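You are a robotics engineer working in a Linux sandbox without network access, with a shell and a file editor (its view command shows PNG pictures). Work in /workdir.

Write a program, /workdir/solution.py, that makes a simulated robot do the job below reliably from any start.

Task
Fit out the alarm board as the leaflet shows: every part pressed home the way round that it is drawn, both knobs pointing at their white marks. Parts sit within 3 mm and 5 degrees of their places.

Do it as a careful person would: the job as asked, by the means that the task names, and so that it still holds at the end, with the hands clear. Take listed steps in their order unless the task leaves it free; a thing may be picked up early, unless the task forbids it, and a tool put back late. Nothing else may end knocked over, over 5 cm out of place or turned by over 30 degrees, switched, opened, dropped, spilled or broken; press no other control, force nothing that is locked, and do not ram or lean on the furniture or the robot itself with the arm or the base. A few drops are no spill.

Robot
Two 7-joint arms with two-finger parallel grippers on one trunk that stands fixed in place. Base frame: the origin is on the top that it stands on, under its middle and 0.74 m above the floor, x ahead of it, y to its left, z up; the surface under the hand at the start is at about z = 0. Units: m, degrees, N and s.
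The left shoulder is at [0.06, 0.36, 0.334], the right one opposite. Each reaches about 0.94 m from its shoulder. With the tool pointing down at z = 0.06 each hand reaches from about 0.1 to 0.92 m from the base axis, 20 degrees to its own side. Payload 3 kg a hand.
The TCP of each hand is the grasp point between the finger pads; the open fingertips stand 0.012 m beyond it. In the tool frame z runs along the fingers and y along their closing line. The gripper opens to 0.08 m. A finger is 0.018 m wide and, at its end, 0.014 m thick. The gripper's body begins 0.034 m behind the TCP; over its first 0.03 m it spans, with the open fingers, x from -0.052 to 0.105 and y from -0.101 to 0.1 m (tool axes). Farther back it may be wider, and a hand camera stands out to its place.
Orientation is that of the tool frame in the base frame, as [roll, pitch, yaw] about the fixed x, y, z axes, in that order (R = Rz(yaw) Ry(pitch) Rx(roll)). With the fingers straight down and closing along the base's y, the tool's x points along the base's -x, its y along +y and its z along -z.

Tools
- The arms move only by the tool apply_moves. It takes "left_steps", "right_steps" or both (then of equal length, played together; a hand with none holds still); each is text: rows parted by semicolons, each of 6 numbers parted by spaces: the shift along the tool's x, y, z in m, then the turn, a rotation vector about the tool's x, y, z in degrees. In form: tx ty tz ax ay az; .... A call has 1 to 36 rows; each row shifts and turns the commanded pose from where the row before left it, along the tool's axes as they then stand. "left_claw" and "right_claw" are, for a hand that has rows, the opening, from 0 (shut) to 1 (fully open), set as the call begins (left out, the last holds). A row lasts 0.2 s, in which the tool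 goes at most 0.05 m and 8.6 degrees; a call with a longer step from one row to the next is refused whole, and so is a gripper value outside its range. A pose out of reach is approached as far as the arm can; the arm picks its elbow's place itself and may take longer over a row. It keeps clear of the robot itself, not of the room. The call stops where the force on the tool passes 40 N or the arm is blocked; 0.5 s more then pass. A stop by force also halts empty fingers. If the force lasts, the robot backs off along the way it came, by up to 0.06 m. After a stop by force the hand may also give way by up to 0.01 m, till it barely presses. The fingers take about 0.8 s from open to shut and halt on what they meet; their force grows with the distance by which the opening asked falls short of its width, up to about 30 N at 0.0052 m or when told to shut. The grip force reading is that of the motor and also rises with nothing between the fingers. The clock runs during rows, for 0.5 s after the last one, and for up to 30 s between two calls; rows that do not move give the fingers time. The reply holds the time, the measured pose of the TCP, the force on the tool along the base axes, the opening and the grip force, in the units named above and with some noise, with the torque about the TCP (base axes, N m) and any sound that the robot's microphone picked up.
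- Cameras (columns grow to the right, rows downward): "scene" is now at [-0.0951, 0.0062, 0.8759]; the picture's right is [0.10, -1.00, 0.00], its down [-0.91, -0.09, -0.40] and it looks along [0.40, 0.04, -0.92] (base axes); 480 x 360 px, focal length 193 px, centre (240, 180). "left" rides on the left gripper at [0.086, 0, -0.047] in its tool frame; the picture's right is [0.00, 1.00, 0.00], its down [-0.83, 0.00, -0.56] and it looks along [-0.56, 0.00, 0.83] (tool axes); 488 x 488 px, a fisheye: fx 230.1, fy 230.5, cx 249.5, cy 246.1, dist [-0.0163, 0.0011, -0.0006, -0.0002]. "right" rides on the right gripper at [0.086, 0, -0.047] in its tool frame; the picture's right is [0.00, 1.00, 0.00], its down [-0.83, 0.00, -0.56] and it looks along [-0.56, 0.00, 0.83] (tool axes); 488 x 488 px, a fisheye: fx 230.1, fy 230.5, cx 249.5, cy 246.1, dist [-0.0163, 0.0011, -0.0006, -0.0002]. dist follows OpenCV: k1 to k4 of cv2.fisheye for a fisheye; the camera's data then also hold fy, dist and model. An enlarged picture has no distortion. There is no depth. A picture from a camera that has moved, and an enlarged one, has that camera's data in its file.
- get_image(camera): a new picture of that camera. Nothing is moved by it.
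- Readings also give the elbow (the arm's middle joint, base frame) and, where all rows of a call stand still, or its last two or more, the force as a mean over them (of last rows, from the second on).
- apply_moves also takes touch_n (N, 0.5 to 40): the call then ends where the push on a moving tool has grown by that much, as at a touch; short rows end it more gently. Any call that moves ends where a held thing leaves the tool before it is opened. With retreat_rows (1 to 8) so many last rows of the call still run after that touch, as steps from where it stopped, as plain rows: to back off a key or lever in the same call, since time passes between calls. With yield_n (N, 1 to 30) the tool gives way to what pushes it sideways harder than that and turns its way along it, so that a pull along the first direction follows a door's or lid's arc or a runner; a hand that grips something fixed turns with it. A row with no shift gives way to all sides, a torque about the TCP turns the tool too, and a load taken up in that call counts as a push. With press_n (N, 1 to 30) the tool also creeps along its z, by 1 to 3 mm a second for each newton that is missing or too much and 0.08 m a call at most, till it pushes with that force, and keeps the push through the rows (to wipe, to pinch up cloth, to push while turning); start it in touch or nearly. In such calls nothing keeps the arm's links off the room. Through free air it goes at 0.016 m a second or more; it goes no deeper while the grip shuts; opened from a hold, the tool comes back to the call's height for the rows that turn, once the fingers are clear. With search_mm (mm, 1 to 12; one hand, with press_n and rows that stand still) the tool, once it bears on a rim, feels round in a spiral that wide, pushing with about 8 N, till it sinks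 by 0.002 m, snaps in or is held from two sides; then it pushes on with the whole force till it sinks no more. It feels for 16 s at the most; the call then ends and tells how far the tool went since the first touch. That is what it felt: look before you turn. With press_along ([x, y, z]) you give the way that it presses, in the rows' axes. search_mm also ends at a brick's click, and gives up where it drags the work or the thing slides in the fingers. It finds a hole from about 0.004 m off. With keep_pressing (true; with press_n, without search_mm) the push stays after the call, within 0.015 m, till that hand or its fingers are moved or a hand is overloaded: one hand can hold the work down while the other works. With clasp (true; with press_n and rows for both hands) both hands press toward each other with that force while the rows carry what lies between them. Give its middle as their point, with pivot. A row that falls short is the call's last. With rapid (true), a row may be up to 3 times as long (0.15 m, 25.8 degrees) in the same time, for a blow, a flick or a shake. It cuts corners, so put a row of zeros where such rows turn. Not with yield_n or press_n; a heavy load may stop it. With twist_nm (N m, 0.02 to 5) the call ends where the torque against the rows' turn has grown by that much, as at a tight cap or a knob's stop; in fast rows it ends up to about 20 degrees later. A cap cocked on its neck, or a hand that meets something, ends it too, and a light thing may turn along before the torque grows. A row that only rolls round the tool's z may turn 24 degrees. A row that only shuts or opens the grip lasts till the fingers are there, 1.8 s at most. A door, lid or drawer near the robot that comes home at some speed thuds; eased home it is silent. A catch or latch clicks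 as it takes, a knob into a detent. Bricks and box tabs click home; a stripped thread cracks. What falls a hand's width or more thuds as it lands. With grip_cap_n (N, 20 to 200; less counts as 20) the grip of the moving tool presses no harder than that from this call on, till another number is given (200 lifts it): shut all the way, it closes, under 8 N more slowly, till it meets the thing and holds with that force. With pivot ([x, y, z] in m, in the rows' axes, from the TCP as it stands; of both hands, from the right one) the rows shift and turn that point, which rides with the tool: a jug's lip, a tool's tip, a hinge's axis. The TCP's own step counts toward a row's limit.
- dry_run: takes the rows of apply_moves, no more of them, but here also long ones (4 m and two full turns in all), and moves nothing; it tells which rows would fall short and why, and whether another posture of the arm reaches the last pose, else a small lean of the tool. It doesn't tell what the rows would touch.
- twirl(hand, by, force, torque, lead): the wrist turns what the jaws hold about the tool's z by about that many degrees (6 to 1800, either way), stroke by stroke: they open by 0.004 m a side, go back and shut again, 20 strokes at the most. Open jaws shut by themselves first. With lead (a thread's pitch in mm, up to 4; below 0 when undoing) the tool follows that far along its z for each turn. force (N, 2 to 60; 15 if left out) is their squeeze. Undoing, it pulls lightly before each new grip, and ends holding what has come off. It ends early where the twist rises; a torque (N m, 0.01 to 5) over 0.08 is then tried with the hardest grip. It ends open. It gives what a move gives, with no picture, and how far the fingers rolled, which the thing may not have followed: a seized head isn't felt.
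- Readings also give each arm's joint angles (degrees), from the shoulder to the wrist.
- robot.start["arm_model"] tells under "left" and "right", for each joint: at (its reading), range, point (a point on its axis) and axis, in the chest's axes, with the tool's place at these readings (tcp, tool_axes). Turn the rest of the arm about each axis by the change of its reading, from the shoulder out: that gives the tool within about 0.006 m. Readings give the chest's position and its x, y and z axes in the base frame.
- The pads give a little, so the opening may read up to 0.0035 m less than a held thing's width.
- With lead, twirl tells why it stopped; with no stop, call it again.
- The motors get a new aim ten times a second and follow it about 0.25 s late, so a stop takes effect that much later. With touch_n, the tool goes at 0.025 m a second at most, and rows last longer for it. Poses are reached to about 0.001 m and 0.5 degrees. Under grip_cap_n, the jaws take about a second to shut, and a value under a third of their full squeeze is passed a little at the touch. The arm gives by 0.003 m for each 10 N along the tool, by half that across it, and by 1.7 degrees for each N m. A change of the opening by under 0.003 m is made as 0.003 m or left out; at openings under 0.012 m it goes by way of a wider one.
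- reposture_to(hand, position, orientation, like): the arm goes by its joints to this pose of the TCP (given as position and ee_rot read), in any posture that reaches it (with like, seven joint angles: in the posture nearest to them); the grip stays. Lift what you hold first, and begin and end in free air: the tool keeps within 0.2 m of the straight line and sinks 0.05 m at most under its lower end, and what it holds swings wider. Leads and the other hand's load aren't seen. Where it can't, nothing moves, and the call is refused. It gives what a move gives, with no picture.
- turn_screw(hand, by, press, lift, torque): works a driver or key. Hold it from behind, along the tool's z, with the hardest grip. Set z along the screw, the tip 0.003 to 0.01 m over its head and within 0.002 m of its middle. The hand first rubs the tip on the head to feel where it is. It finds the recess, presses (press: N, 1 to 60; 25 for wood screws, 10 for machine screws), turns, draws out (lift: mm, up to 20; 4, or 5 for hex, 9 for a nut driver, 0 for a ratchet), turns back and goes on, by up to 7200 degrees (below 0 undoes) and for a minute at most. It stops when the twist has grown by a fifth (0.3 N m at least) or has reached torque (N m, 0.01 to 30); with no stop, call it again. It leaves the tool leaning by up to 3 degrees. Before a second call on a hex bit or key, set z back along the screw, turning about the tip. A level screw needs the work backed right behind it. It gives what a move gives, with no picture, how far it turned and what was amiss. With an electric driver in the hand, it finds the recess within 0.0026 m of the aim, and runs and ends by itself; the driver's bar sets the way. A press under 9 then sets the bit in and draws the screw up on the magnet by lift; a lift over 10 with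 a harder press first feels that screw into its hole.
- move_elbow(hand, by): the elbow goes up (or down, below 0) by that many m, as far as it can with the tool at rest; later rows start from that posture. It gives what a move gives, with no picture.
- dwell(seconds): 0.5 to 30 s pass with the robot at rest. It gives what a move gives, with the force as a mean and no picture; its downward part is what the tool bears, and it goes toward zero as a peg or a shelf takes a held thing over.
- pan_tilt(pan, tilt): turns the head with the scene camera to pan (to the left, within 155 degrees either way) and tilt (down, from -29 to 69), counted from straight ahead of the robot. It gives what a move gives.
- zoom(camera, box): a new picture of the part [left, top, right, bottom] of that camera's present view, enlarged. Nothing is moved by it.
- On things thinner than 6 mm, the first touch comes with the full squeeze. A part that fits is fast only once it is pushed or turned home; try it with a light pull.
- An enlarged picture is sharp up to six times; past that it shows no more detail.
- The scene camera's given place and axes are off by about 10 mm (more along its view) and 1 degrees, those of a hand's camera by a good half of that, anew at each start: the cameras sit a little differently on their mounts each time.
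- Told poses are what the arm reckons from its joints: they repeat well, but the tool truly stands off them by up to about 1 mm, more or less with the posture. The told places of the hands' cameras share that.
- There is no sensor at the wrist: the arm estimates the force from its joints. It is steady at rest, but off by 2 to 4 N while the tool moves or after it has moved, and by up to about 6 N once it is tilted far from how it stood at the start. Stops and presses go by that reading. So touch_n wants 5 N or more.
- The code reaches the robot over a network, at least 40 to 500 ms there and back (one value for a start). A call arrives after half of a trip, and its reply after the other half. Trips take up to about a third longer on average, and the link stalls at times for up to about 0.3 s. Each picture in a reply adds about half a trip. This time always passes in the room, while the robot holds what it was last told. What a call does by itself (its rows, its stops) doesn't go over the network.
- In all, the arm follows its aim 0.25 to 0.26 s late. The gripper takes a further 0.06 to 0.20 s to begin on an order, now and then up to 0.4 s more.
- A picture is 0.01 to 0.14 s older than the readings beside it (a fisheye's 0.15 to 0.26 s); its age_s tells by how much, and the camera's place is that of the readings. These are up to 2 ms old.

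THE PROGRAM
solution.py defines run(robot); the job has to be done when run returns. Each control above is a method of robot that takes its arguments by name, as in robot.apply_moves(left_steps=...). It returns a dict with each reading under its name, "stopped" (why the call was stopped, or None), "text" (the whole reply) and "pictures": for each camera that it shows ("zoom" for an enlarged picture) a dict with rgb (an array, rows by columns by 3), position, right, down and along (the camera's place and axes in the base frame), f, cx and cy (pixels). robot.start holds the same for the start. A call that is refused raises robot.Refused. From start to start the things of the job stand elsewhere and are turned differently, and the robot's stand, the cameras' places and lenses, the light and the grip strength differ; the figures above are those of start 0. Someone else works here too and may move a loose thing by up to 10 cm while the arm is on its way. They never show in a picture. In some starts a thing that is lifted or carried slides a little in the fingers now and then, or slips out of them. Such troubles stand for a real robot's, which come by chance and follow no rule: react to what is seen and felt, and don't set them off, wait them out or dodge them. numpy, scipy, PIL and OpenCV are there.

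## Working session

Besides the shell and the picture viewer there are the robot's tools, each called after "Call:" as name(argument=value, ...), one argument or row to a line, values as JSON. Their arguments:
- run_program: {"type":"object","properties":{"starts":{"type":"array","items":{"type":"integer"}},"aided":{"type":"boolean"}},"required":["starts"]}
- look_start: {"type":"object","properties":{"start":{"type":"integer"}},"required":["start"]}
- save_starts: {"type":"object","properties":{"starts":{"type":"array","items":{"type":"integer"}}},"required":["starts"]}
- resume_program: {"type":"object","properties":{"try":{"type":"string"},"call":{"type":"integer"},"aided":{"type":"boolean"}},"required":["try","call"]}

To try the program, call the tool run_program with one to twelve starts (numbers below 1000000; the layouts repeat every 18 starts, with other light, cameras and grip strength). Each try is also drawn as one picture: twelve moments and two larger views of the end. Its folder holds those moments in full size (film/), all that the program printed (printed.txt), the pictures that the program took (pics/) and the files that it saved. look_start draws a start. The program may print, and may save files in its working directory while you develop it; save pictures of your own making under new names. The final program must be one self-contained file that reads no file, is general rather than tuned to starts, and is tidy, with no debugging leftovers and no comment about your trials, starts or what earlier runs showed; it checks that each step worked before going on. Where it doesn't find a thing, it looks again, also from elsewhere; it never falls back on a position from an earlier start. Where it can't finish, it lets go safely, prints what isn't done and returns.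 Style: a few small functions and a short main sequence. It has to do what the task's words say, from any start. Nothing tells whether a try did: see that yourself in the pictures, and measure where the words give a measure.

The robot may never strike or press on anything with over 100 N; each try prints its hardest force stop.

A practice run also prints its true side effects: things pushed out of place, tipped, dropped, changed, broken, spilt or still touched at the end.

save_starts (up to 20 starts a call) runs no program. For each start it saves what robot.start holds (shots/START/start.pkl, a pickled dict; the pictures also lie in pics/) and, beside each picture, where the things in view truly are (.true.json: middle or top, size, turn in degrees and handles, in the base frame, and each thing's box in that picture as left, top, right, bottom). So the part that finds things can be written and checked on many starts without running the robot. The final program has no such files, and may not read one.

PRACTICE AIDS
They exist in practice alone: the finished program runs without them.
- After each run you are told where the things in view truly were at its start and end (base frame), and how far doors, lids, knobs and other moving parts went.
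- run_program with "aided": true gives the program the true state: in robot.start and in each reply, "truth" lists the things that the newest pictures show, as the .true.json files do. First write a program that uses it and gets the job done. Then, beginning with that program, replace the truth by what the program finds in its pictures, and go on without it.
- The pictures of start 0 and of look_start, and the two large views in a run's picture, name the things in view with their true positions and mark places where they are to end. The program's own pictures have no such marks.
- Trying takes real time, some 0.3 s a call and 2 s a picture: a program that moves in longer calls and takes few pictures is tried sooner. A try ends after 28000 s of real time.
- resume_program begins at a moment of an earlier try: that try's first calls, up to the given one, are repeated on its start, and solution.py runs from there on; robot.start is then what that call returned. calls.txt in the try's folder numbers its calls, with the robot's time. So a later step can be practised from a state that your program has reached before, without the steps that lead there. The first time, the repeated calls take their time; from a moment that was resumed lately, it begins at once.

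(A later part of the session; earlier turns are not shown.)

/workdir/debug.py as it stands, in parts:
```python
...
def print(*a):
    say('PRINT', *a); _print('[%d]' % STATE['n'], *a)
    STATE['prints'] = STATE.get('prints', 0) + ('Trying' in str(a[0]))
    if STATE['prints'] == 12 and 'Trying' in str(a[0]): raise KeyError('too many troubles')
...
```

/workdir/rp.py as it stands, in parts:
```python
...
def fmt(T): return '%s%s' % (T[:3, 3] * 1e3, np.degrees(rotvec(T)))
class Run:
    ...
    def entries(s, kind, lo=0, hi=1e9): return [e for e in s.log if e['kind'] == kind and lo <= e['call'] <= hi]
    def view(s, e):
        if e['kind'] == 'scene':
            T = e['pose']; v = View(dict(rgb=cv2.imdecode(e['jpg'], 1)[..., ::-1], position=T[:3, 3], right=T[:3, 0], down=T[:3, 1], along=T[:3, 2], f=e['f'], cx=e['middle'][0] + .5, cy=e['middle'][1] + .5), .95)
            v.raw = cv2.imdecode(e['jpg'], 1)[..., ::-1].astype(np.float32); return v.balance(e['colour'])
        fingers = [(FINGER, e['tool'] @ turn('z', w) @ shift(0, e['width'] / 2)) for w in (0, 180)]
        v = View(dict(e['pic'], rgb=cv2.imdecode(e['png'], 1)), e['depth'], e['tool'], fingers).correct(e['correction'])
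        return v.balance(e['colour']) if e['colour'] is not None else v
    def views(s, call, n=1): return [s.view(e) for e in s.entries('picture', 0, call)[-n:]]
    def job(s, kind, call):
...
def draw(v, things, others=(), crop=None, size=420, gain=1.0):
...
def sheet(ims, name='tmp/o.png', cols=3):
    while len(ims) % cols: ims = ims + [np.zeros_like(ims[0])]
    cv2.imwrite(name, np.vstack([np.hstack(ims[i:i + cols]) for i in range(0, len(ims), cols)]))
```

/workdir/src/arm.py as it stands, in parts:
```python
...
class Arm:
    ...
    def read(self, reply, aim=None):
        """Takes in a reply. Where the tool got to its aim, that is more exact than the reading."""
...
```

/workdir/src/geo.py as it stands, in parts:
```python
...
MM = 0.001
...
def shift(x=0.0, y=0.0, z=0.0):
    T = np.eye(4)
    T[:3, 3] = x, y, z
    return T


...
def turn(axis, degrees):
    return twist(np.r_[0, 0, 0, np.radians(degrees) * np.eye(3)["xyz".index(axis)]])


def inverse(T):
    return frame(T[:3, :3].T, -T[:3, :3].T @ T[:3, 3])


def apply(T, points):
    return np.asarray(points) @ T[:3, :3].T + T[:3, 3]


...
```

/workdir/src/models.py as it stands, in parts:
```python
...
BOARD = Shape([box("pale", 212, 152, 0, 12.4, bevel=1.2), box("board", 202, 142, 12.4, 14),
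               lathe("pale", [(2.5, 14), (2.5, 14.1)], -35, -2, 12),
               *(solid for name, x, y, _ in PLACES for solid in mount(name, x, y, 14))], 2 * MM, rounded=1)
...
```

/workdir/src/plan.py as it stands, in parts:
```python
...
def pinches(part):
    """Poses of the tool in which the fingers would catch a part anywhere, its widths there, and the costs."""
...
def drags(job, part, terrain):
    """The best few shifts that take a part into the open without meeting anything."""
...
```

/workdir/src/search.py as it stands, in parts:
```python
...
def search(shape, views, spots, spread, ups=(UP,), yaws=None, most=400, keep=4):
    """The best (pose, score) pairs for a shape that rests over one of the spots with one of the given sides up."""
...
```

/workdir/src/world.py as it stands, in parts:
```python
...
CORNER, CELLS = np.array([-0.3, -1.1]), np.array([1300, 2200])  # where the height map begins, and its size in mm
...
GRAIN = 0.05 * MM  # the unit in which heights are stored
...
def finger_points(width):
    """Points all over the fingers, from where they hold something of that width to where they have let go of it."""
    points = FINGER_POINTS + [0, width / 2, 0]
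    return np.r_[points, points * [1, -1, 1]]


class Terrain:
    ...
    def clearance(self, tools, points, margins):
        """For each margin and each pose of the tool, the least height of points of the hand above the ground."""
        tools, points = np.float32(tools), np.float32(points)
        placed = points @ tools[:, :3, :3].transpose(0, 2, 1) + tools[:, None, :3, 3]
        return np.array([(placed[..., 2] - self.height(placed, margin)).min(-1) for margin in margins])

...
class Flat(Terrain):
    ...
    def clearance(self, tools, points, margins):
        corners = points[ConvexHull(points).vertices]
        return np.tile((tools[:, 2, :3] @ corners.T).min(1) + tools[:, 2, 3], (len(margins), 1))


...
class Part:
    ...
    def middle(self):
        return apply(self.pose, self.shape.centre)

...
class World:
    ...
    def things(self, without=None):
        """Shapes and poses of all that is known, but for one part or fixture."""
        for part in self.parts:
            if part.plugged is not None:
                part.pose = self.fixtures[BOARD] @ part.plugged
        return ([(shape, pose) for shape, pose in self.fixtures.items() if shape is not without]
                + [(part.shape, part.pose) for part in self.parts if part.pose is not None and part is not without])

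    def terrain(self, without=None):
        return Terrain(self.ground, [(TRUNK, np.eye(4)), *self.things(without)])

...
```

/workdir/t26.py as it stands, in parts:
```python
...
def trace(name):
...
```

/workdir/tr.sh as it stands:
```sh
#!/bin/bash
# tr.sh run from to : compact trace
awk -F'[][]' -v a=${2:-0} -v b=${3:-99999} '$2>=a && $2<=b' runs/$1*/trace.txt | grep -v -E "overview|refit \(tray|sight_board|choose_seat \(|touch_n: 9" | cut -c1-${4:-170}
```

```bash
cd /workdir && for s in 200 201 202 203 204 205 206 207; do echo "== $s"; grep -E "DROPPED|choose_pinch|choose_drag|take_hold TROUBLE|lift_out|FORCED|PRINT" runs/028_start$s/trace.txt | grep -v "let fall\|no hand gets\|not where it was\|None" | sed -E 's/q, *\[[^]]*\]//; s/tip.*world/world/' | cut -c1-70 | awk '{printf "%s | ", $0} END{print ""}' | sed 's/choose_//g; s/PRINT Trying again://g' | fold -w 250; done
```

```text
== 200
[105] DROPPED memory chip [ 0.8 -12.7  0. ] | [131] FORCED no grasp | [131] pinch (left, ), world 0, w 39.0) 3s | [496] DROPPED controller [ 35.1 -25.4  0. ] | [521] FORCED no grasp | [521] pinch (left, ), world 0, w 45.0) 3s | [686] DROPPED relay [-
28.1 -33.6  0. ] | [711] FORCED no grasp | [711] pinch (right, ), world 0, w 17.0) 2s | [799] DROPPED siren [ 19.2 -15.7  0. ] | [859] FORCED no grasp | [859] pinch (right, ), world 0, w 27.0) 2s | [974] DROPPED display [53. 33.1 0. ] | [1066] DROPPE
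D smoke sensor [52.5 19.3 0. ] | [1091] pinch (right, ), world 0, w 19.0) 3s | [1170]  the right arm was stopped on its way | [1332] DROPPED terminal block [ 6.2 18.1 0. ] | [1362] FORCED no grasp | [1362] pinch (left, ), world 10, w 23.0) 3s | [1450
] DROPPED knob [39.5 8.8 0. ] | [1595] DROPPED knob [-73.9 27.3  0. ] | [1698] drag (left, [57., 56., 16., 80., 47., 65., 54.]), [ 181. | [1765] DROPPED red key [-51.4  2.5  0. ] | [1791] FORCED no grasp | [1791] pinch (right, ), world 0, w 17.0) 1s 
| [1915] DROPPED yellow key [-82.9 12.9  0. ] | [1942] FORCED no grasp | [1942] pinch (left, ), world 0, w 19.0) 1s | [2194]  the right arm was stopped on its way | [2265]  the right arm was stopped on its way | [2475] PRINT All parts are home. | 
== 201
[131] DROPPED memory chip [ 1.6 -29.4  0. ] | [157] FORCED no grasp | [157] pinch (right, ), world 0, w 39.0) 2s | [347] DROPPED relay [71.8 36.7 0. ] | [373] FORCED no grasp | [373] pinch (right, ), world 0, w 22.0) 2s | [501] DROPPED display [-48.5
 25.2  0. ] | [527] FORCED no grasp | [527] pinch (right, ), world 0, w 71.0) 5s | [824] DROPPED smoke sensor [-50. -33.9  0. ] | [912] DROPPED motion sensor [26.3 1.5 0. ] | [1079] DROPPED terminal block [-42.1 -27.1  0. ] | [1235] DROPPED knob [56.
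3 28.2 0. ] | [1261] pinch (right, ), world 0, w 25.0) 2s | [1320] pinch (left, ), world 18, w 17.0) 2s | [1491] DROPPED red key [63.1 1.  0. ] | [1518] pinch (right, ), world 0, w 23.0) 1s | [1527]  the right hand did not get through | [1555] drag (
right, [ 52., 18.,  3., 132., -22., 60., -19.]), [ | [1823] DROPPED yellow key [-52.1 24.3  0. ] | [1855] FORCED no grasp | [1855] drag (right, [ 60., 18., -2., 136., -57., 23., -69.]), [ | [1999] DROPPED green key [-67.4 -35.3  0. ] | [2098] FORCED 
no grasp | [2098] pinch (right, ), world 0, w 19.0) 1s | [2113]  the right hand did not get through | 
== 202
[100] DROPPED memory chip [53.2 20.4 0. ] | [126] FORCED no grasp | [126] pinch (right, ), world 0, w 39.0) 3s | [219] DROPPED controller [-63.7 31.6  0. ] | [454] DROPPED siren [-81.8 22.7  0. ] | [839] DROPPED knob [ 0.8 -26.6  0. ] | [984] DROPPED
 yellow key [60.2 12.  0. ] | [1010] FORCED no grasp | 
== 203
[98] DROPPED memory chip [ 36.8 -39.9  0. ] | [254] DROPPED relay [67.2 33.2 0. ] | [280] FORCED no grasp | [280] pinch (left, ), world 0, w 22.0) 2s | [407] DROPPED siren [ 65. -26.5  0. ] | [491] DROPPED display [-24.8 -8.7  0. ] | 
== 204
[34]  the board is not seen well | [143] DROPPED memory chip [ 42.6 -29.5  0. ] | [179] pinch (right, ), world 0, w 37.0) 3s | [340] DROPPED controller [-27.4  9.7  0. ] | [384]  the left hand did not get through | [615] DROPPED relay [23.7 4.2 0. ] 
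| [650] FORCED no grasp | [650] pinch (right, ), world 0, w 28.0) 2s | [733] DROPPED siren [-41.6 -14.5  0. ] | [766] FORCED no grasp | [766] pinch (left, ), world 21, w 28.0) 2s | [934] DROPPED smoke sensor [ 7.8 -9.1 0. ] | [969] FORCED no grasp | 
[969] pinch (right, ), world 0, w 22.0) 4s | [1064] DROPPED motion sensor [ 8.3 23.5 0. ] | [1097] pinch (right, ), world 21, w 33.0) 5s | [1222] DROPPED terminal block [69.9 6.  0. ] | [1255] pinch (right, ), world 0, w 28.0) 2s | [1266] take_hold T
ROUBLE the fingers missed it | [1266]  the fingers missed it | [1302] drag (left, [ 33.,  2.,  4., 157., 34., 48., 23.]), [276 | [1328] pinch (right, ), world 0, w 24.0) 2s | [1342]  the right arm was stopped on its way | [1484] DROPPED knob [81.5 -5
.8 0. ] | [1520] FORCED no grasp | [1520] pinch (right, ), world 18, w 20.0) 3s | [1722] DROPPED red key [42.6 5.8 0. ] | [1757] FORCED no grasp | [1757] pinch (right, ), world 0, w 16.0) 1s | [1849] DROPPED yellow key [39.8 -3.  0. ] | [1938] FORCED
 no grasp | [2108] DROPPED green key [39.1 20.9 0. ] | [2143] FORCED no grasp | [2143] pinch (right, ), world 0, w 17.0) 1s | [2248] PRINT All parts are home. | 
== 205
[249] DROPPED relay [-9.7 -4.2 0. ] | [381] DROPPED display [-41.5 -37.3  0. ] | [412] FORCED no grasp | [412] pinch (right, ), world 0, w 72.0) 5s | [542] DROPPED motion sensor [ -6.5 -36.8  0. ] | [567] FORCED no grasp | [567] pinch (left, ), world
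 0, w 21.0) 5s | [836] DROPPED red key [32.5 24.2 0. ] | [863] pinch (left, ), world 18, w 19.0) 1s | [991] DROPPED yellow key [ 78.4 -30.7  0. ] | [1027] FORCED no grasp | [1027] pinch (right, ), world 21, w 18.0) 1s | [1125] DROPPED green key [ 32.
1 -27.2  0. ] | [1342] FORCED no grasp | [1342] pinch (right, ), world 0, w 17.0) 1s | [1421] PRINT All parts are home. | 
== 206
[98] DROPPED memory chip [ 84.5 -39.3  0. ] | [253] FORCED no grasp | [253] pinch (left, ), world 0, w 39.0) 2s | [455] DROPPED siren [-29.5 23.5  0. ] | [600] DROPPED display [-48.4 -15.1  0. ] | [625] FORCED no grasp | [625] pinch (right, ), world 
18, w 32.0) 6s | [635] take_hold TROUBLE the fingers missed it | [635]  the fingers missed it | [770] DROPPED motion sensor [-59.1 39.9  0. ] | [885] DROPPED terminal block [-81.8 35.4  0. ] | [924] pinch (right, ), world 0, w 17.0) 2s | [930] take_h
old TROUBLE the right hand did not get through | [930]  the right hand did not get through | [969] drag (left, [ 44., 21.,  9., 141., -4., -6., -5.]), [383. | [979]  the left hand did not get through | 
== 207
[101] DROPPED memory chip [27.9 2.3 0. ] | [443] FORCED no grasp | [443] pinch (left, ), world 0, w 34.0) 2s | 
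```

```bash
cd /workdir && ./tr.sh 028_start201 1490 1580 200 | head -40; echo ...; grep -n "siren" runs/028_start201/trace.txt | cut -c1-170 | tail -12
```

```text
[1491] DROPPED red key [63.1 1.  0. ]
[1491] PRINT Trying again: let fall on purpose
[1506] refit (board, [91], [331.7 16.1 -0.2][ -0.  0. -80.6]) 0s
[1506] find_parts ([], red[345 -37 21] yel[ 207 -298  7] gre[ 286 -174  12]) 4s
[1506] ===== red key
[1518] refit (board, [91], [331.3 16.1  0.3][ -0.  0.1 -80.7]) 0s
[1518] settle (red key, np.True_, [57, 58, 47, 51, 57, 56, 57, 57, 82, 82, 82, 82], [341.3, -38.7, 24.3]), up, [0.15, -0.43, 0.89], yaw -10.7) 3s
[1518] choose_grasp None 0s
[1518] choose_pinch (right, q, [ 41., 10.,  8., 151., -4., 20., -58.]), tip, [-1.8, 2.9, 8.1]), y, [-0.85, -0.52, -0.1], world 0, w 23.0) 1s
[1526] take_hold ([67], width 20.7) 0s
[1527]  apply_moves {} z 58.7 F [1.2, 0.8, 0.4] stopped in row 5 (right hand): the held thing left the tool; the commanded pose is now the measured one
[1527]  arrive off [ 0.7 0.3 32.9][ 0.2 0.3 -0.1] [ 42. 16.  6. 150. -7. 15. -56.]
[1527] PRINT Trying again: the right hand did not get through
[1542] refit (board, [91], [330.8 16.3 -0.2][ -0.  0. -80.9]) 0s
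[1542] find_parts ([], red[345 -37 22] yel[ 208 -299  7] gre[ 287 -175  11]) 3s
[1542] ===== red key
[1555] refit (board, [90], [330.4 16.2  0.2][ -0.  0.1 -80.9]) 0s
[1555] settle (red key, np.True_, [88, 88, 88, 88, 88, 88, 88, 88, 86, 86, 86, 86], [342.1, -36. , 24.1]), up, [0.84, 0.0, 0.55], yaw -67.8) 2s
[1555] choose_grasp None 0s
[1555] choose_pinch None 1s
[1555] choose_drag (right, [ 52., 18.,  3., 132., -22., 60., -19.]), [341.9, -36.9, 48.3]), slant 32, [15., 0., 0.])) 0s
[1561]  apply_moves {touch_n: 5} z 48.6 F [2.1, -0.1, 1.5] stopped in row 10 (right hand): the force on the tool changed by as much as was asked; the commanded pose now lies on the rows li
[1562]  apply_moves {press_n: 6} z 44.3 F [1.2, 0.0, 1.6] 
[1563] ===== red key
[1571] refit (board, [89], [330.6 16.2 -0.1][ -0.1 -0.1 -81. ]) 0s
[1571] settle (red key, np.True_, [55, 51, 80, 79, 80, 80, 80, 80, 70, 71, 71, 71], [341.2, -39.4, 23.5]), up, [-0.54, -0.01, 0.84], yaw 99.2) 2s
[1571] choose_grasp None 0s
[1571] choose_drag None 0s
[1571] choose_pinch None 1s
[1571] PRINT Trying again: no hand gets at the red key
...
150:[439] ===== siren
152:[449] settle (siren, np.True_, [93, 94, 93, 94, 94, 94, 94, 94, 90, 90, 90, 90], [ 356.7, -140.1,  17. ]), up, [-0.0, 0.0, 1.0], yaw 59.7) 2s
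164:[474]  pressed True siren tool-home [0.4 0. 0.7][-0.2 -0.2 -0.1] F [ 4.5 -1.7 -10.9] w 22.0
166:[478] is_home (siren, True, [91], [0.2, 0.1, 0.4, 0. ])) 0s
```

```bash
cd /workdir && ./tr.sh 028_start201 478 830 190 | grep -v "refit\|choose_rest\|apply_moves" | head -70
```

```text
[478] is_home (siren, True, [91], [0.2, 0.1, 0.4, 0. ])) 0s
[478] ===== display
[488] settle (display, np.True_, [81, 81, 75, 20, 81, 75, 6, 6, 9, 8, 5, 6], [427.4, 208.7, 13.8]), up, [0.0, -0.05, 1.0], yaw -123.7) 6s
[488] choose_grasp (left, q, [ 15.,  8.,  7., 154., -4., 21., -98.]), tip, [ 0. , 0. , 11.6]), in-part 0, world 3, w 24.9) 1s
[496] take_hold ([89], width 23.8) 0s
[499] check_hold (True, [86, 82, 63, 86], [ 0.3 -0. -0.3][-0.3 0.1 -0.1], w 23.8) 0s
[501] DROPPED display [-48.5 25.2  0. ]
[501] PRINT Trying again: let fall on purpose
[515] find_parts ([], dis[351 70 22] smo[ 397 -225  17] mot[ 425 -173  21] ter[ 327 -253  14] kno[161 208  8] kno[203 310  8] red[ 283 -270  11] yel[ 207 -298  7] gre[ 287 -175  11]) 8s
[515] ===== display
[527] settle (display, np.True_, [90, 90, 83, 21, 90, 83, 32, 32, 22, 19, 14, 34], [350.5, 70.1, 23.1]), up, [-0.0, 0.03, 1.0], yaw -81.3) 7s
[527] FORCED no grasp
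[527] choose_pinch (right, q, [ 52., 20.,  4., 133., -3., 27., 48.]), tip, [ 0. , 0.1, 10.6]), y, [-1.0, -0.02, -0.0], world 0, w 71.0) 5s
[534] take_hold ([95], width 70.3) 0s
[537] check_hold (True, [94, 94, 94, 94], [-0.3 0.5 0.1][ 0.1 -0.2 -0.3], w 70.3) 0s
[541] check_hold (True, [89, 89, 89, 89], [ 0.  0.1 -0.1][-0. -0.  0.1], w 70.3) 0s
[545] ===== display
[553] settle (display, np.False_, [9, 14, 7, 8, 2, 2, 2, 2, 1, 5, 2, 2], [289.9, 240. , 12.4]), up, [-0.0, 0.0, 1.0], yaw -24.1) 4s
[558] settle (display, np.False_, [17, 14, 17, 17, 18, 19, 18, 19, 13, 14, 8, 9], [289.9, 240. , 12.4]), up, [-0.0, 0.0, 1.0], yaw -24.1) 6s
[558] PRINT Trying again: the display is not where it was
[574] find_parts ([], disNone smo[ 397 -225  17] mot[ 425 -173  22] ter[ 327 -253  14] kno[161 208 10] kno[202 310  9] red[ 283 -270  11] yel[ 207 -298  8] gre[ 286 -175  11]) 10s
[574] ===== display
[580] find_parts ([], dis[235 407  7]) 2s
[589] settle (display, np.False_, [6, 6, 8, 9, 12, 11, 10, 7, 11, 8], [235.4, 406.7,  7.3]), up, [0.17, -0.09, -0.98], yaw 166.5) 4s
[594] settle (display, np.False_, [10, 11, 11, 11, 13, 17, 10, 8, 11, 10], [235.4, 406.7,  7.3]), up, [0.17, -0.09, -0.98], yaw 166.5) 6s
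[594] PRINT Trying again: the display is not where it was
[609] find_parts ([], disNone smo[ 397 -225  17] mot[ 425 -173  22] ter[ 328 -253  14] kno[161 208  9] kno[202 310  9] red[ 283 -270  11] yel[ 207 -298  7] gre[ 286 -174  12]) 12s
[609] ===== display
[615] find_parts ([], dis[236 404  8]) 4s
[624] settle (display, np.False_, [5, 7, 10, 10, 10, 8, 14, 9, 17, 5], [235.5, 404. ,  8.4]), up, [-0.27, 0.06, -0.96], yaw -7.0) 4s
[629] settle (display, np.False_, [8, 10, 11, 11, 19, 19, 15, 11, 10, 12], [235.5, 404. ,  8.4]), up, [-0.27, 0.06, -0.96], yaw -7.0) 5s
[629] PRINT Trying again: the display is not where it was
[644] find_parts ([], disNone smo[ 397 -225  17] mot[ 425 -173  21] ter[ 327 -253  14] kno[161 208  8] kno[203 310  9] red[ 283 -270  11] yel[ 207 -298  7] gre[ 287 -175  11]) 11s
[644] ===== display
[650] find_parts ([], disNone) 4s
[654] find_parts ([], disNone) 5s
[659] find_parts ([], disNone) 5s
[663] find_parts ([], disNone) 4s
[666] find_parts ([], disNone) 4s
[670] find_parts ([], disNone) 4s
[674] find_parts ([], disNone) 4s
[677] find_parts ([], disNone) 5s
[682] find_parts ([], disNone) 4s
[686] find_parts ([], disNone) 4s
[691] find_parts ([], disNone) 4s
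[695] find_parts ([], disNone) 2s
[706] find_parts ([], disNone) 2s
[712] find_parts ([], disNone) 2s
[717] find_parts ([], disNone) 1s
[723] find_parts ([], disNone) 3s
[726] find_parts ([], disNone) 3s
[733] find_parts ([], disNone) 1s
[741] find_parts ([], disNone) 2s
[749] find_parts ([], disNone) 5s
[754] find_parts ([], disNone) 4s
[760]  reposture_to {} z 178.2 F [1.7, -0.4, 0.0] thud 
[762] find_parts ([], dis[ 371 -411  9]) 2s
[771] settle (display, np.True_, [83, 83, 75, 22, 83, 75, 15, 16, 42, 43, 16, 18], [ 371.2, -410.9,  8.9]), up, [0.0, 0.0, 1.0], yaw -171.8) 6s
[771] choose_grasp (right, q, [ -13.,  0.,  4., 170.,  -2.,  10., -106.]), tip, [-0., -0., 10.]), in-part 0, world 0, w 70.8) 0s
[778] take_hold ([81], width 70.1) 0s
[781] check_hold (True, [76, 76, 76, 76], [-0.1 0.4 -0.7][ 0. -0.1 -0.3], w 70.1) 0s
[786] check_hold (True, [80, 80, 80, 80], [-0.1 -0. -0.1][-0. -0.2 -0.2], w 70.1) 0s
[791] check_hold (True, [74, 74, 74, 74], [ 0.1 -0.2 0. ][ 0. -0.  0.1], w 70.1) 0s
[797]  pressed True display tool-home [-0.5 0.6 0.2][ 0.1 0.1 -0.1] F [ 0.1  0.4 -11.7] w 70.1
[801] is_home (display, np.True_, [86], [ 0.2, -0. , 0.3, 0.1])) 0s
[801] ===== smoke sensor
[810] settle (smoke sensor, np.True_, [80, 80, 19, 14, 80, 41, 41, 20, 22, 19, 16, 54], [ 395.7, -225.4,  17.2]), up, [-0.01, 0.01, 1.0], yaw -95.2) 5s
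[810] settle (motion sensor, np.True_, [70, 28, 46, 37, 70, 35, 27, 27, 18, 27, 15, 19], [ 424.4, -173.9,  19.9]), up, [0.0, -0.0, 1.0], yaw -89.9) 4s
[810] choose_grasp (right, q, [ 16.,  4.,  6., 163., -1., 13., -47.]), tip, [-5. , 0. , 10.7]), in-part 0, world 1, w 20.0) 2s
[818] take_hold ([90], width 18.4) 0s
```

```bash
cd /workdir && ./tr.sh 028_start201 537 545 230; python3 - <<'E'
from rp import *
R=Run('028_start201'); ims=[]
for e in R.entries('picture',515,560)+R.entries('picture',750,772):
    im=cv2.resize(cv2.imdecode(e['png'],1)[...,::-1],(300,300)).copy(); cv2.putText(im,'%d %s w%.1f'%(e['call'],e['side'],e['width']*1e3),(3,14),0,.5,(0,255,255),1); ims.append(im)
sheet(ims,cols=4)
for e in R.entries('picture',400,2500):
    t=[x for x in e['pic']['truth'] if 'siren' in x['name'] ]
    if t:
        c=np.array(t[0]['centre'])*1e3
        if 'last' not in dir() or np.abs(c-last).max()>4: print(e['call'],c)
        last=c
E
```

```text
[537] check_hold (True, [94, 94, 94, 94], [-0.3 0.5 0.1][ 0.1 -0.2 -0.3], w 70.3) 0s
[537] choose_rest ([ 64., 37.,  5., 104., -5., 42.,  5.]), [290.6, 240. , 27.7]), slant 2, up 0) 1s
[541] check_hold (True, [89, 89, 89, 89], [ 0.  0.1 -0.1][-0. -0.  0.1], w 70.3) 0s
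[543]  apply_moves {touch_n: 5} z 27.8 F [0.5, -1.9, 3.3] 
[545] ===== display
402 [ 357. -141.   17.]
460 [ 357. -141.   72.]
463 [342. -57.  82.]
468 [343. -58.  39.]
478 [342. -57.  27.]
1272 [342. -58.  81.]
1276 [430. 140.  66.]
1284 [434. 143.  12.]
```

View /workdir/tmp/o.png

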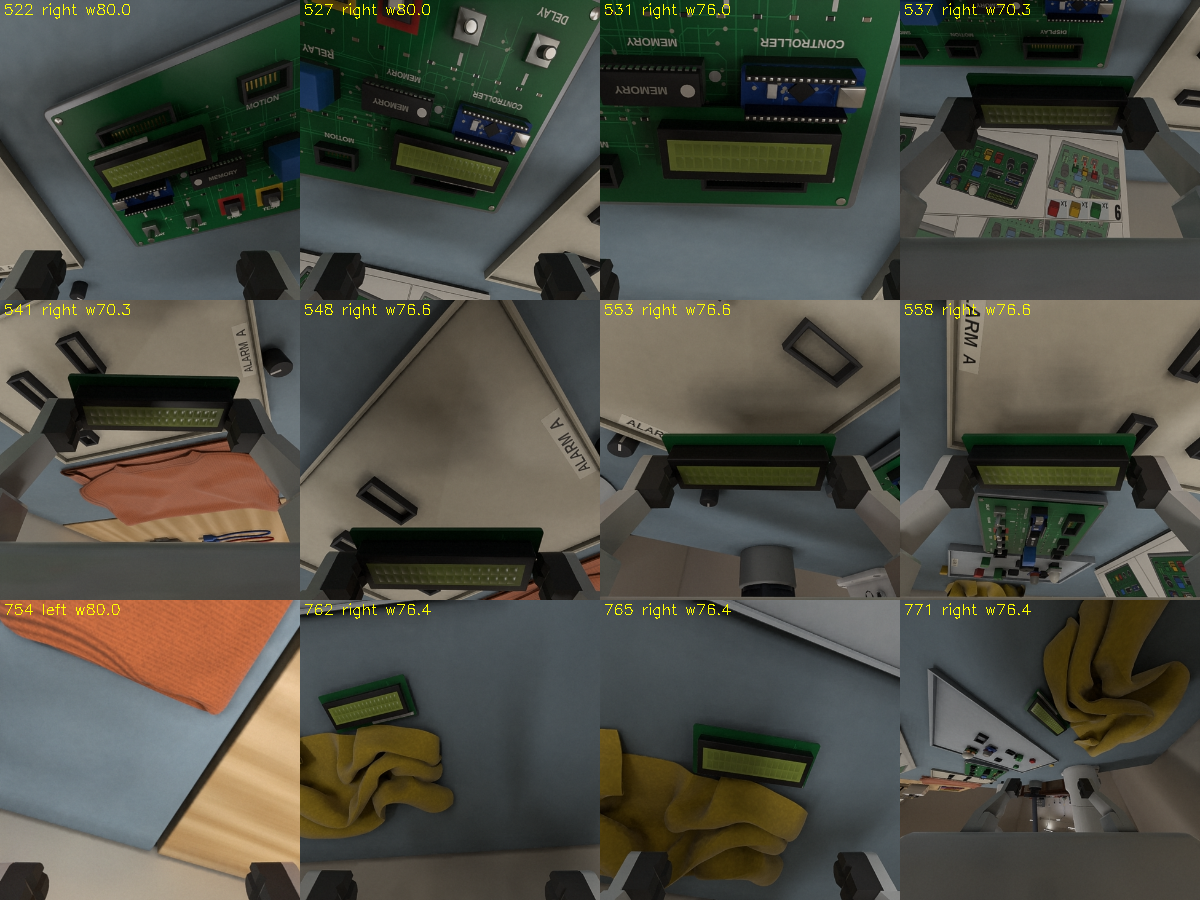

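```bash
cd /workdir && ./tr.sh 028_start201 1235 1345 200 | grep -v refit; python3 - <<'E'
from rp import *
R=Run('028_start201'); ims=[]
for e in R.entries('picture',534,560):
    t=[x for x in e['pic']['truth'] if 'display' in x['name']]
    if t: print(e['call'],apply(inverse(e['tool']),t[0]['centre'])*1e3,t[0].get('tilt'))
j,p=R.job('choose_pinch',1255)
for e in R.entries('picture',1250,1272):
    v=R.view(e); ims.append(draw(v,[(p.shape,p.pose)],j.world.things(without=p),crop=(p.middle,.035),size=300,gain=1.8))
    print(e['call'],[(np.array(x['centre'])*1e3,x.get('tilt')) for x in e['pic']['truth'] if 'knob' in x['name']],p.middle*1e3)
sheet(ims,cols=4)
E
```

```text
[1235] DROPPED knob [56.3 28.2 0. ]
[1235] PRINT Trying again: let fall on purpose
[1250] find_parts ([], kno[364 -41 25] red[ 282 -269  12] yel[ 207 -298  8] gre[ 287 -175  10]) 5s
[1250] ===== knob
[1261] settle (knob, np.True_, [71, 20, 78, 36, 82, 80, 84, 60, 32, 75, 88, 81], [341.7, -57.3, 26.9]), up, [-0.01, -1.0, -0.09], yaw 37.4) 3s
[1261] choose_grasp None 0s
[1261] choose_pinch (right, q, [ 40.,  8.,  6., 154., -3., 19., -31.]), tip, [0.3, 2.3, 8. ]), y, [-0.68, -0.06, 0.73], world 0, w 25.0) 2s
[1269] take_hold ([45], width 22.0) 0s
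[1270]  apply_moves {} z 91.4 F [1.2, 0.1, -0.9] pop 
[1272] check_hold (True, [44, 44, 50, 46], [-1.4 0.3 0.8][-0.3 10.4 1. ], w 22.0) 0s
[1272] choose_rest ([ 54., 32., -1., 122., -6., 10., 11.]), [428.9, 137.7, 20.4]), slant 16, up 91) 1s
[1276] check_hold (True, [48, 47, 47, 53], [-0.2 -0. -0. ][0.3 0.8 0.1], w 22.0) 0s
[1278]  apply_moves {touch_n: 5} z 23.1 F [1.1, -0.1, 0.3] stopped in row 5 (right hand): the force on the tool changed by as much as was asked; the commanded pose now lies on the rows lin
[1280] ===== knob
[1289] settle (knob, np.False_, [28, 28, 38, 41, 46, 49, 42, 46, 45, 43, 39, 44], [430.6, 139.6, 13. ]), up, [0.05, -1.0, -0.03], yaw 4.2) 3s
[1295] settle (knob, np.False_, [40, 41, 35, 25, 48, 42, 45, 40, 42, 40, 41, 39], [430.6, 139.6, 13. ]), up, [0.05, -1.0, -0.03], yaw 4.2) 4s
[1295] PRINT Trying again: the knob is not where it was
[1309] find_parts ([], kno[364 -41 24] red[ 282 -269  12] yel[ 207 -298  8] gre[ 286 -175  12]) 4s
[1309] ===== knob
[1320] settle (knob, np.True_, [45, 42, 39, 43, 56, 54, 52, 53, 61, 49, 51, 46], [364.5, -40.8, 22.3]), up, [-0.05, -0.99, -0.15], yaw -2.2) 3s
[1320] choose_grasp None 0s
[1320] choose_pinch (left, q, [ 41., 21.,  8., 128., 15., 44., 37.]), tip, [-1.8, -6.7, 8. ]), y, [-0.04, -0.15, 0.99], world 18, w 17.0) 2s
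[1327] take_hold TROUBLE it is not where it was
[1327] PRINT Trying again: it is not where it was
[1341] find_parts ([], kno[363 -41 24] red[ 282 -269  12] yel[ 207 -298  8] gre[ 287 -175  9]) 5s
[1341] ===== knob
537 [-0.51 -0.24 13.85] 3
541 [ 0.16 -0.04 13.87] 0
548 [ 1.71 -1.84 12.41] 3
553 [ 1.01 -1.22 13.  ] 3
558 [ 0.46 -2.38 12.24] 3
1257 [(array([365., -43.,  24.]), 90)] [341.71 -57.28  26.91]
1261 [(array([365., -43.,  24.]), 90)] [341.71 -57.28  26.91]
1266 [(array([365., -43.,  24.]), 90)] [341.71 -57.28  26.91]
1272 [(array([364., -42.,  24.]), 90)] [341.71 -57.28  26.91]
```

View /workdir/tmp/o.png

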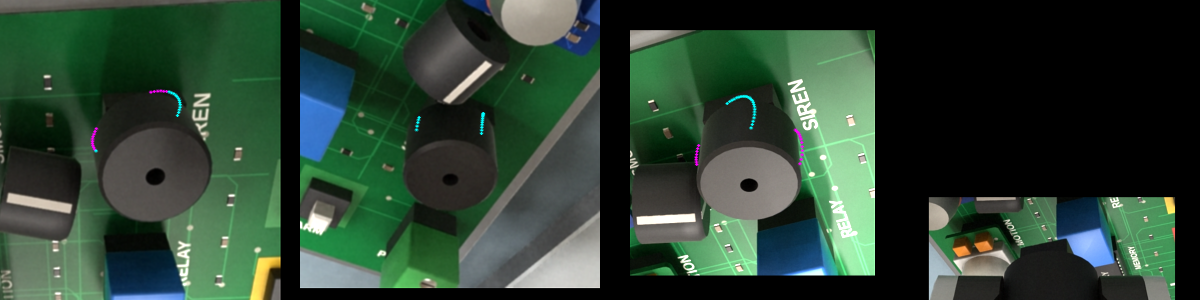

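```bash
cd /workdir
python3 - <<'E'
from rp import *
import re
for d in sorted(glob.glob('runs/02[4568]_start*')):
    try: L=open(d+'/trace.txt').read().split('\n')
    except: continue
    out=[];board=None
    for k,l in enumerate(L):
        m=re.search(r'refit \(board, \[[^]]*\], \[([^]]*)\]\[([^]]*)\]',l)
        if m: b=[float(x) for x in m.group(1).split()]; a=[float(x) for x in m.group(2).split()]; board=shift(b[0],b[1],0)@turn('z',a[2])
        if 'PRINT' in l and ('stopped on its way' in l or 'slipped' in l) or ('PRINT' in l and 'get through' in l and 'left the tool' in ' '.join(L[k-3:k])):
            s=next((x for x in L[k:] if 'settle' in x and 'True' in x),None)
            m=s and re.search(r'settle \(([a-z ]+), [^[]*\[[^]]*\], \[([^]]*)\]',s)
            if m:
                p=apply(inverse(board),[float(x) for x in m.group(2).split(',')]); on=abs(p[0])<106 and abs(p[1])<76
                out.append('%s%s'%(m.group(1)[:3],'*BOARD(%d,%d,%d)'%tuple(p) if on else ''))
    if out: print(d[5:],out)
R=Run('028_start202'); j,p=R.job('choose_pinch',1005)
B=j.world.fixtures[BOARD]; print(fmt(inverse(B)@p.pose),apply(inverse(B),p.middle)*1e3)
ter=j.world.terrain(without=p); T,W,C=pinches(p); print(np.isfinite(C).sum())
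ok=np.flatnonzero(C<np.inf); f=np.array([ter.clearance(T[k][None],finger_points(W[k]),(0,1))[:,0] for k in ok]); print((f>.0003).sum(0))
for k in ok[np.argsort(-f[:,0])[:6]]: print(fmt(inverse(B)@T[k]),W[k],C[k],ter.clearance(T[k][None],finger_points(W[k]),(0,1))[:,0]*1e3)
print([x[:3,3]*1e3 for x in drags(j,p,ter)])
H=ter.maps[0]*GRAIN; c=((p.middle[:2]-CORNER)/MM).astype(int)
im=np.dstack([np.clip(H[c[0]-60:c[0]+60,c[1]-60:c[1]+60]/0.05,0,1)*255]*3).astype(np.uint8); im=cv2.resize(im,(600,600),interpolation=0)
for q in (apply(p.pose,p.shape.edges[:,0])[:,:2]-CORNER)/MM-c+60.5: cv2.circle(im,(int(q[1]*5),int(q[0]*5)),1,(0,0,255),-1)
v=R.views(1010,1)[0]
sheet([im,draw(v,[(p.shape,p.pose)],j.world.things(without=p),crop=(p.middle,.045),size=600,gain=1.5)],cols=2)
E
```

```text
025_start19 ['rel*BOARD(30,25,22)', 'ter']
025_start32 ['smo']
026_start23 ['rel']
026_start27 ['ter']
026_start33 ['mem', 'ter']
026_start38 ['kno*BOARD(-53,-29,22)']
026_start42 ['rel']
028_start200 ['mot', 'mem', 'mem']
028_start201 ['red*BOARD(53,2,24)']
028_start204 ['con*BOARD(-47,38,29)', 'ter']
[50.83 10.97 22.12][-37.54  84.12  37.77] [54.81 15.42 22.13]
7954
[10  0]
[54.54 19.43 39.15][128.08 126.48  -0.  ] 0.019 4.351863742734868 [  6.9 -11.1]
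[54.54 19.43 39.15][-126.48  128.08    0.  ] 0.019 4.351863742734868 [  6.9 -11.1]
[54.54 19.43 37.65][-126.48  128.08    0.  ] 0.019 2.120435380519067 [  5.4 -12.6]
[54.54 19.43 37.65][128.08 126.48  -0.  ] 0.019 2.120435380519067 [  5.4 -12.6]
[52.86 19.45 35.39][122.79 121.25  10.61] 0.02 2.164517745863161 [  4.79 -11.37]
[52.86 19.45 35.39][-121.31  122.84  -10.75] 0.02 2.164517745863161 [  4.79 -11.37]
[array([15.,  0.,  0.]), array([ 3.88, 14.49,  0.  ]), array([ 0., 15.,  0.]), array([-7.5 , 12.99,  0.  ]), array([-10.61,  10.61,   0.  ]), array([-21.21,  21.21,   0.  ])]
```

View /workdir/tmp/o.png

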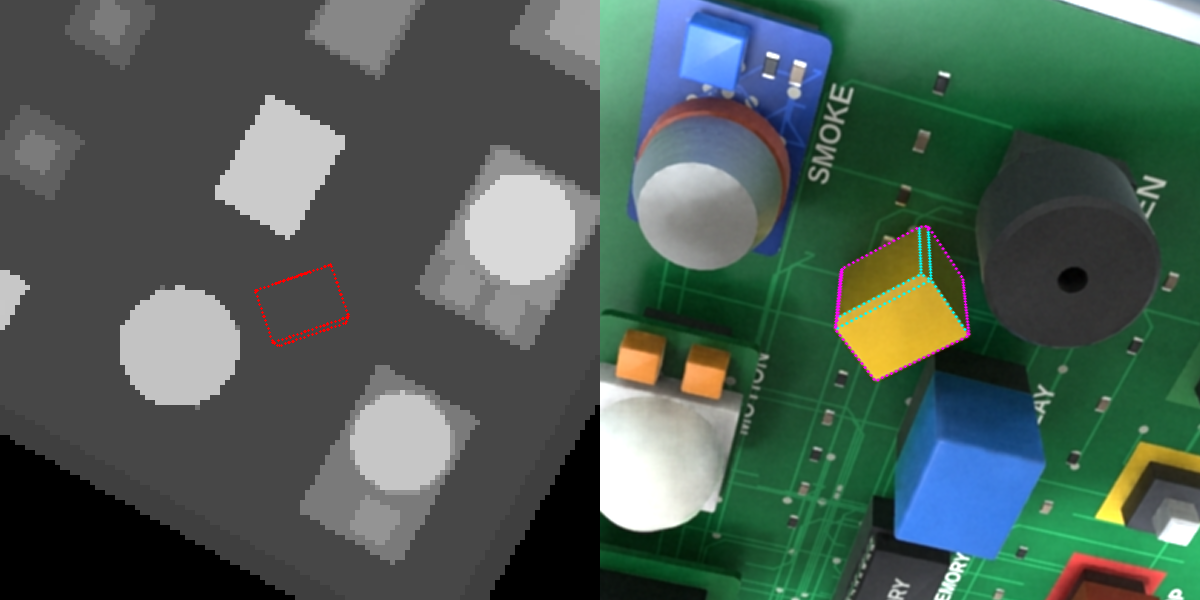

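```bash
cd /workdir
./tr.sh 028_start203 491 560 150 | grep -v refit | head -7; ./tr.sh 028_start206 979 1070 170 | grep -v refit| head -12;  ./tr.sh 028_start207 101 205 170 | grep -v refit| head -9; ./tr.sh 028_start205 1125 1345 150 | grep "find_parts\|True"; python3 - <<'E'
from rp import *
ims=[]
for name,call,key in (('028_start203',505,'display'),('028_start206',1015,'terminal'),('028_start207',125,'memory'),('028_start205',1310,'green key')):
    R=Run(name); es=[e for e in R.entries('picture',call) if any(key in x['name'] for x in e['pic']['truth'])][:3]
    for e in es:
        c=[x for x in e['pic']['truth'] if key in x['name']][0]; v=R.view(e); im=draw(v,[],crop=(np.array(c['centre']),.06),size=260,gain=1.3); cv2.putText(im,str(e['call']),(3,14),0,.5,(0,255,255),1); ims.append(im)
    print(name,c['centre'],c.get('tilt'))
    e=R.entries('scene',call)[1]; ims.append(draw(R.view(e),[],crop=(np.array(c['centre']),.06),size=260,gain=1.3))
sheet(ims,cols=4)
E
```

```text
[491] DROPPED display [-24.8 -8.7  0. ]
[491] PRINT Trying again: let fall on purpose
[505] find_parts ([], disNone smo[ 399 -232  16] mot[ 390 -156  19] ter[ 351 -202  13] kno[228 278 14] kno[190 195 10] red[ 223 -369  8] yel[ 275 -299
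[505] ===== display
[511] find_parts ([], disNone) 3s
[514] find_parts ([], disNone) 3s
[518] find_parts ([], disNone) 3s
[979]  arrive off [ -5.5  0.5 -12.4][-0.  0.2 -0.1] [ 46. 27.  6. 140. -4. -10. -4.]
[979] PRINT Trying again: the left hand did not get through
[994] find_parts ([], terNone kno[277 45 16] kno[224 162 12] red[ 264 -511  11] yelNone greNone) 6s
[994] ===== terminal block
[999] find_parts ([], terNone yelNone gre[ 405 -160  22]) 3s
[1004] find_parts ([], ter[394 -67 27] yelNone) 3s
[1024] settle (terminal block, np.False_, [33, 28, 31, 18, 38, 39, 33, 26, 31, 26, 29, 27], [394.1, -67.2, 27.1]), up, [0.16, 0.03, 0.99], yaw 80.4) 4s
[1028] settle (terminal block, np.False_, [36, 37, 37, 24, 31, 32, 24, 20, 30, 25, 21, 26], [394.1, -67.2, 27.1]), up, [0.16, 0.03, 0.99], yaw 80.4) 6s
[1028] PRINT Trying again: the terminal block is not where it was
[1042] find_parts ([], terNone kno[277 45 15] kno[224 162 12] red[ 264 -511  11] yelNone greNone) 6s
[1042] ===== terminal block
[1047] find_parts ([], terNone yelNone gre[ 407 -160  20]) 4s
[101] DROPPED memory chip [27.9 2.3 0. ]
[101] PRINT Trying again: let fall on purpose
[116] find_parts ([], memNone con[308 237 16] rel[416 415 10] sir[ 364 -136  17] dis[438 225 12] smo[ 399 -227  17] mot[ 424 -175  21] ter[ 306 -238  12] kno[233 277 14] 
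[116] ===== memory chip
[122] find_parts ([], memNone) 1s
[125] find_parts ([], memNone) 1s
[129] find_parts ([], memNone) 1s
[135] find_parts ([], mem[322 175  6]) 2s
[150] settle (memory chip, np.False_, [29, 44, 26, 24, 41, 44, 35, 37, 32, 24, 17, 30], [322.1, 175.3,  5.9]), up, [0.23, -0.87, 0.44], yaw -7.3) 3s
[1140] find_parts ([], greNone) 2s
[1147] find_parts ([], gre[352 62 19]) 1s
[1174] find_parts ([], greNone) 2s
[1179] find_parts ([], gre[352 61 20]) 1s
[1206] find_parts ([], greNone) 2s
[1212] find_parts ([], greNone) 1s
[1215] find_parts ([], gre[239 -64 20]) 1s
[1247] find_parts ([], greNone) 2s
[1252] find_parts ([], greNone) 1s
[1255] find_parts ([], gre[239 -64 21]) 1s
[1287] find_parts ([], greNone) 2s
[1293] find_parts ([], greNone) 1s
[1296] find_parts ([], greNone) 1s
[1299] find_parts ([], gre[165  8 20]) 1s
[1328] find_parts ([], greNone) 2s
[1333] find_parts ([], gre[230 32 22]) 1s
[1342] settle (green key, np.True_, [41, 81, 40, 37, 81, 81, 81, 81, 80, 80, 80, 80], [227.1, 32. , 20.1]), up, [0.01, 0.0, 1.0], yaw 82.1) 2s
028_start203 [0.319, 0.054, 0.035] 0
028_start206 [0.403, -0.08, 0.044] 0
028_start207 [0.288, 0.02, 0.028] 0
028_start205 [0.226, 0.031, 0.02] 0
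```

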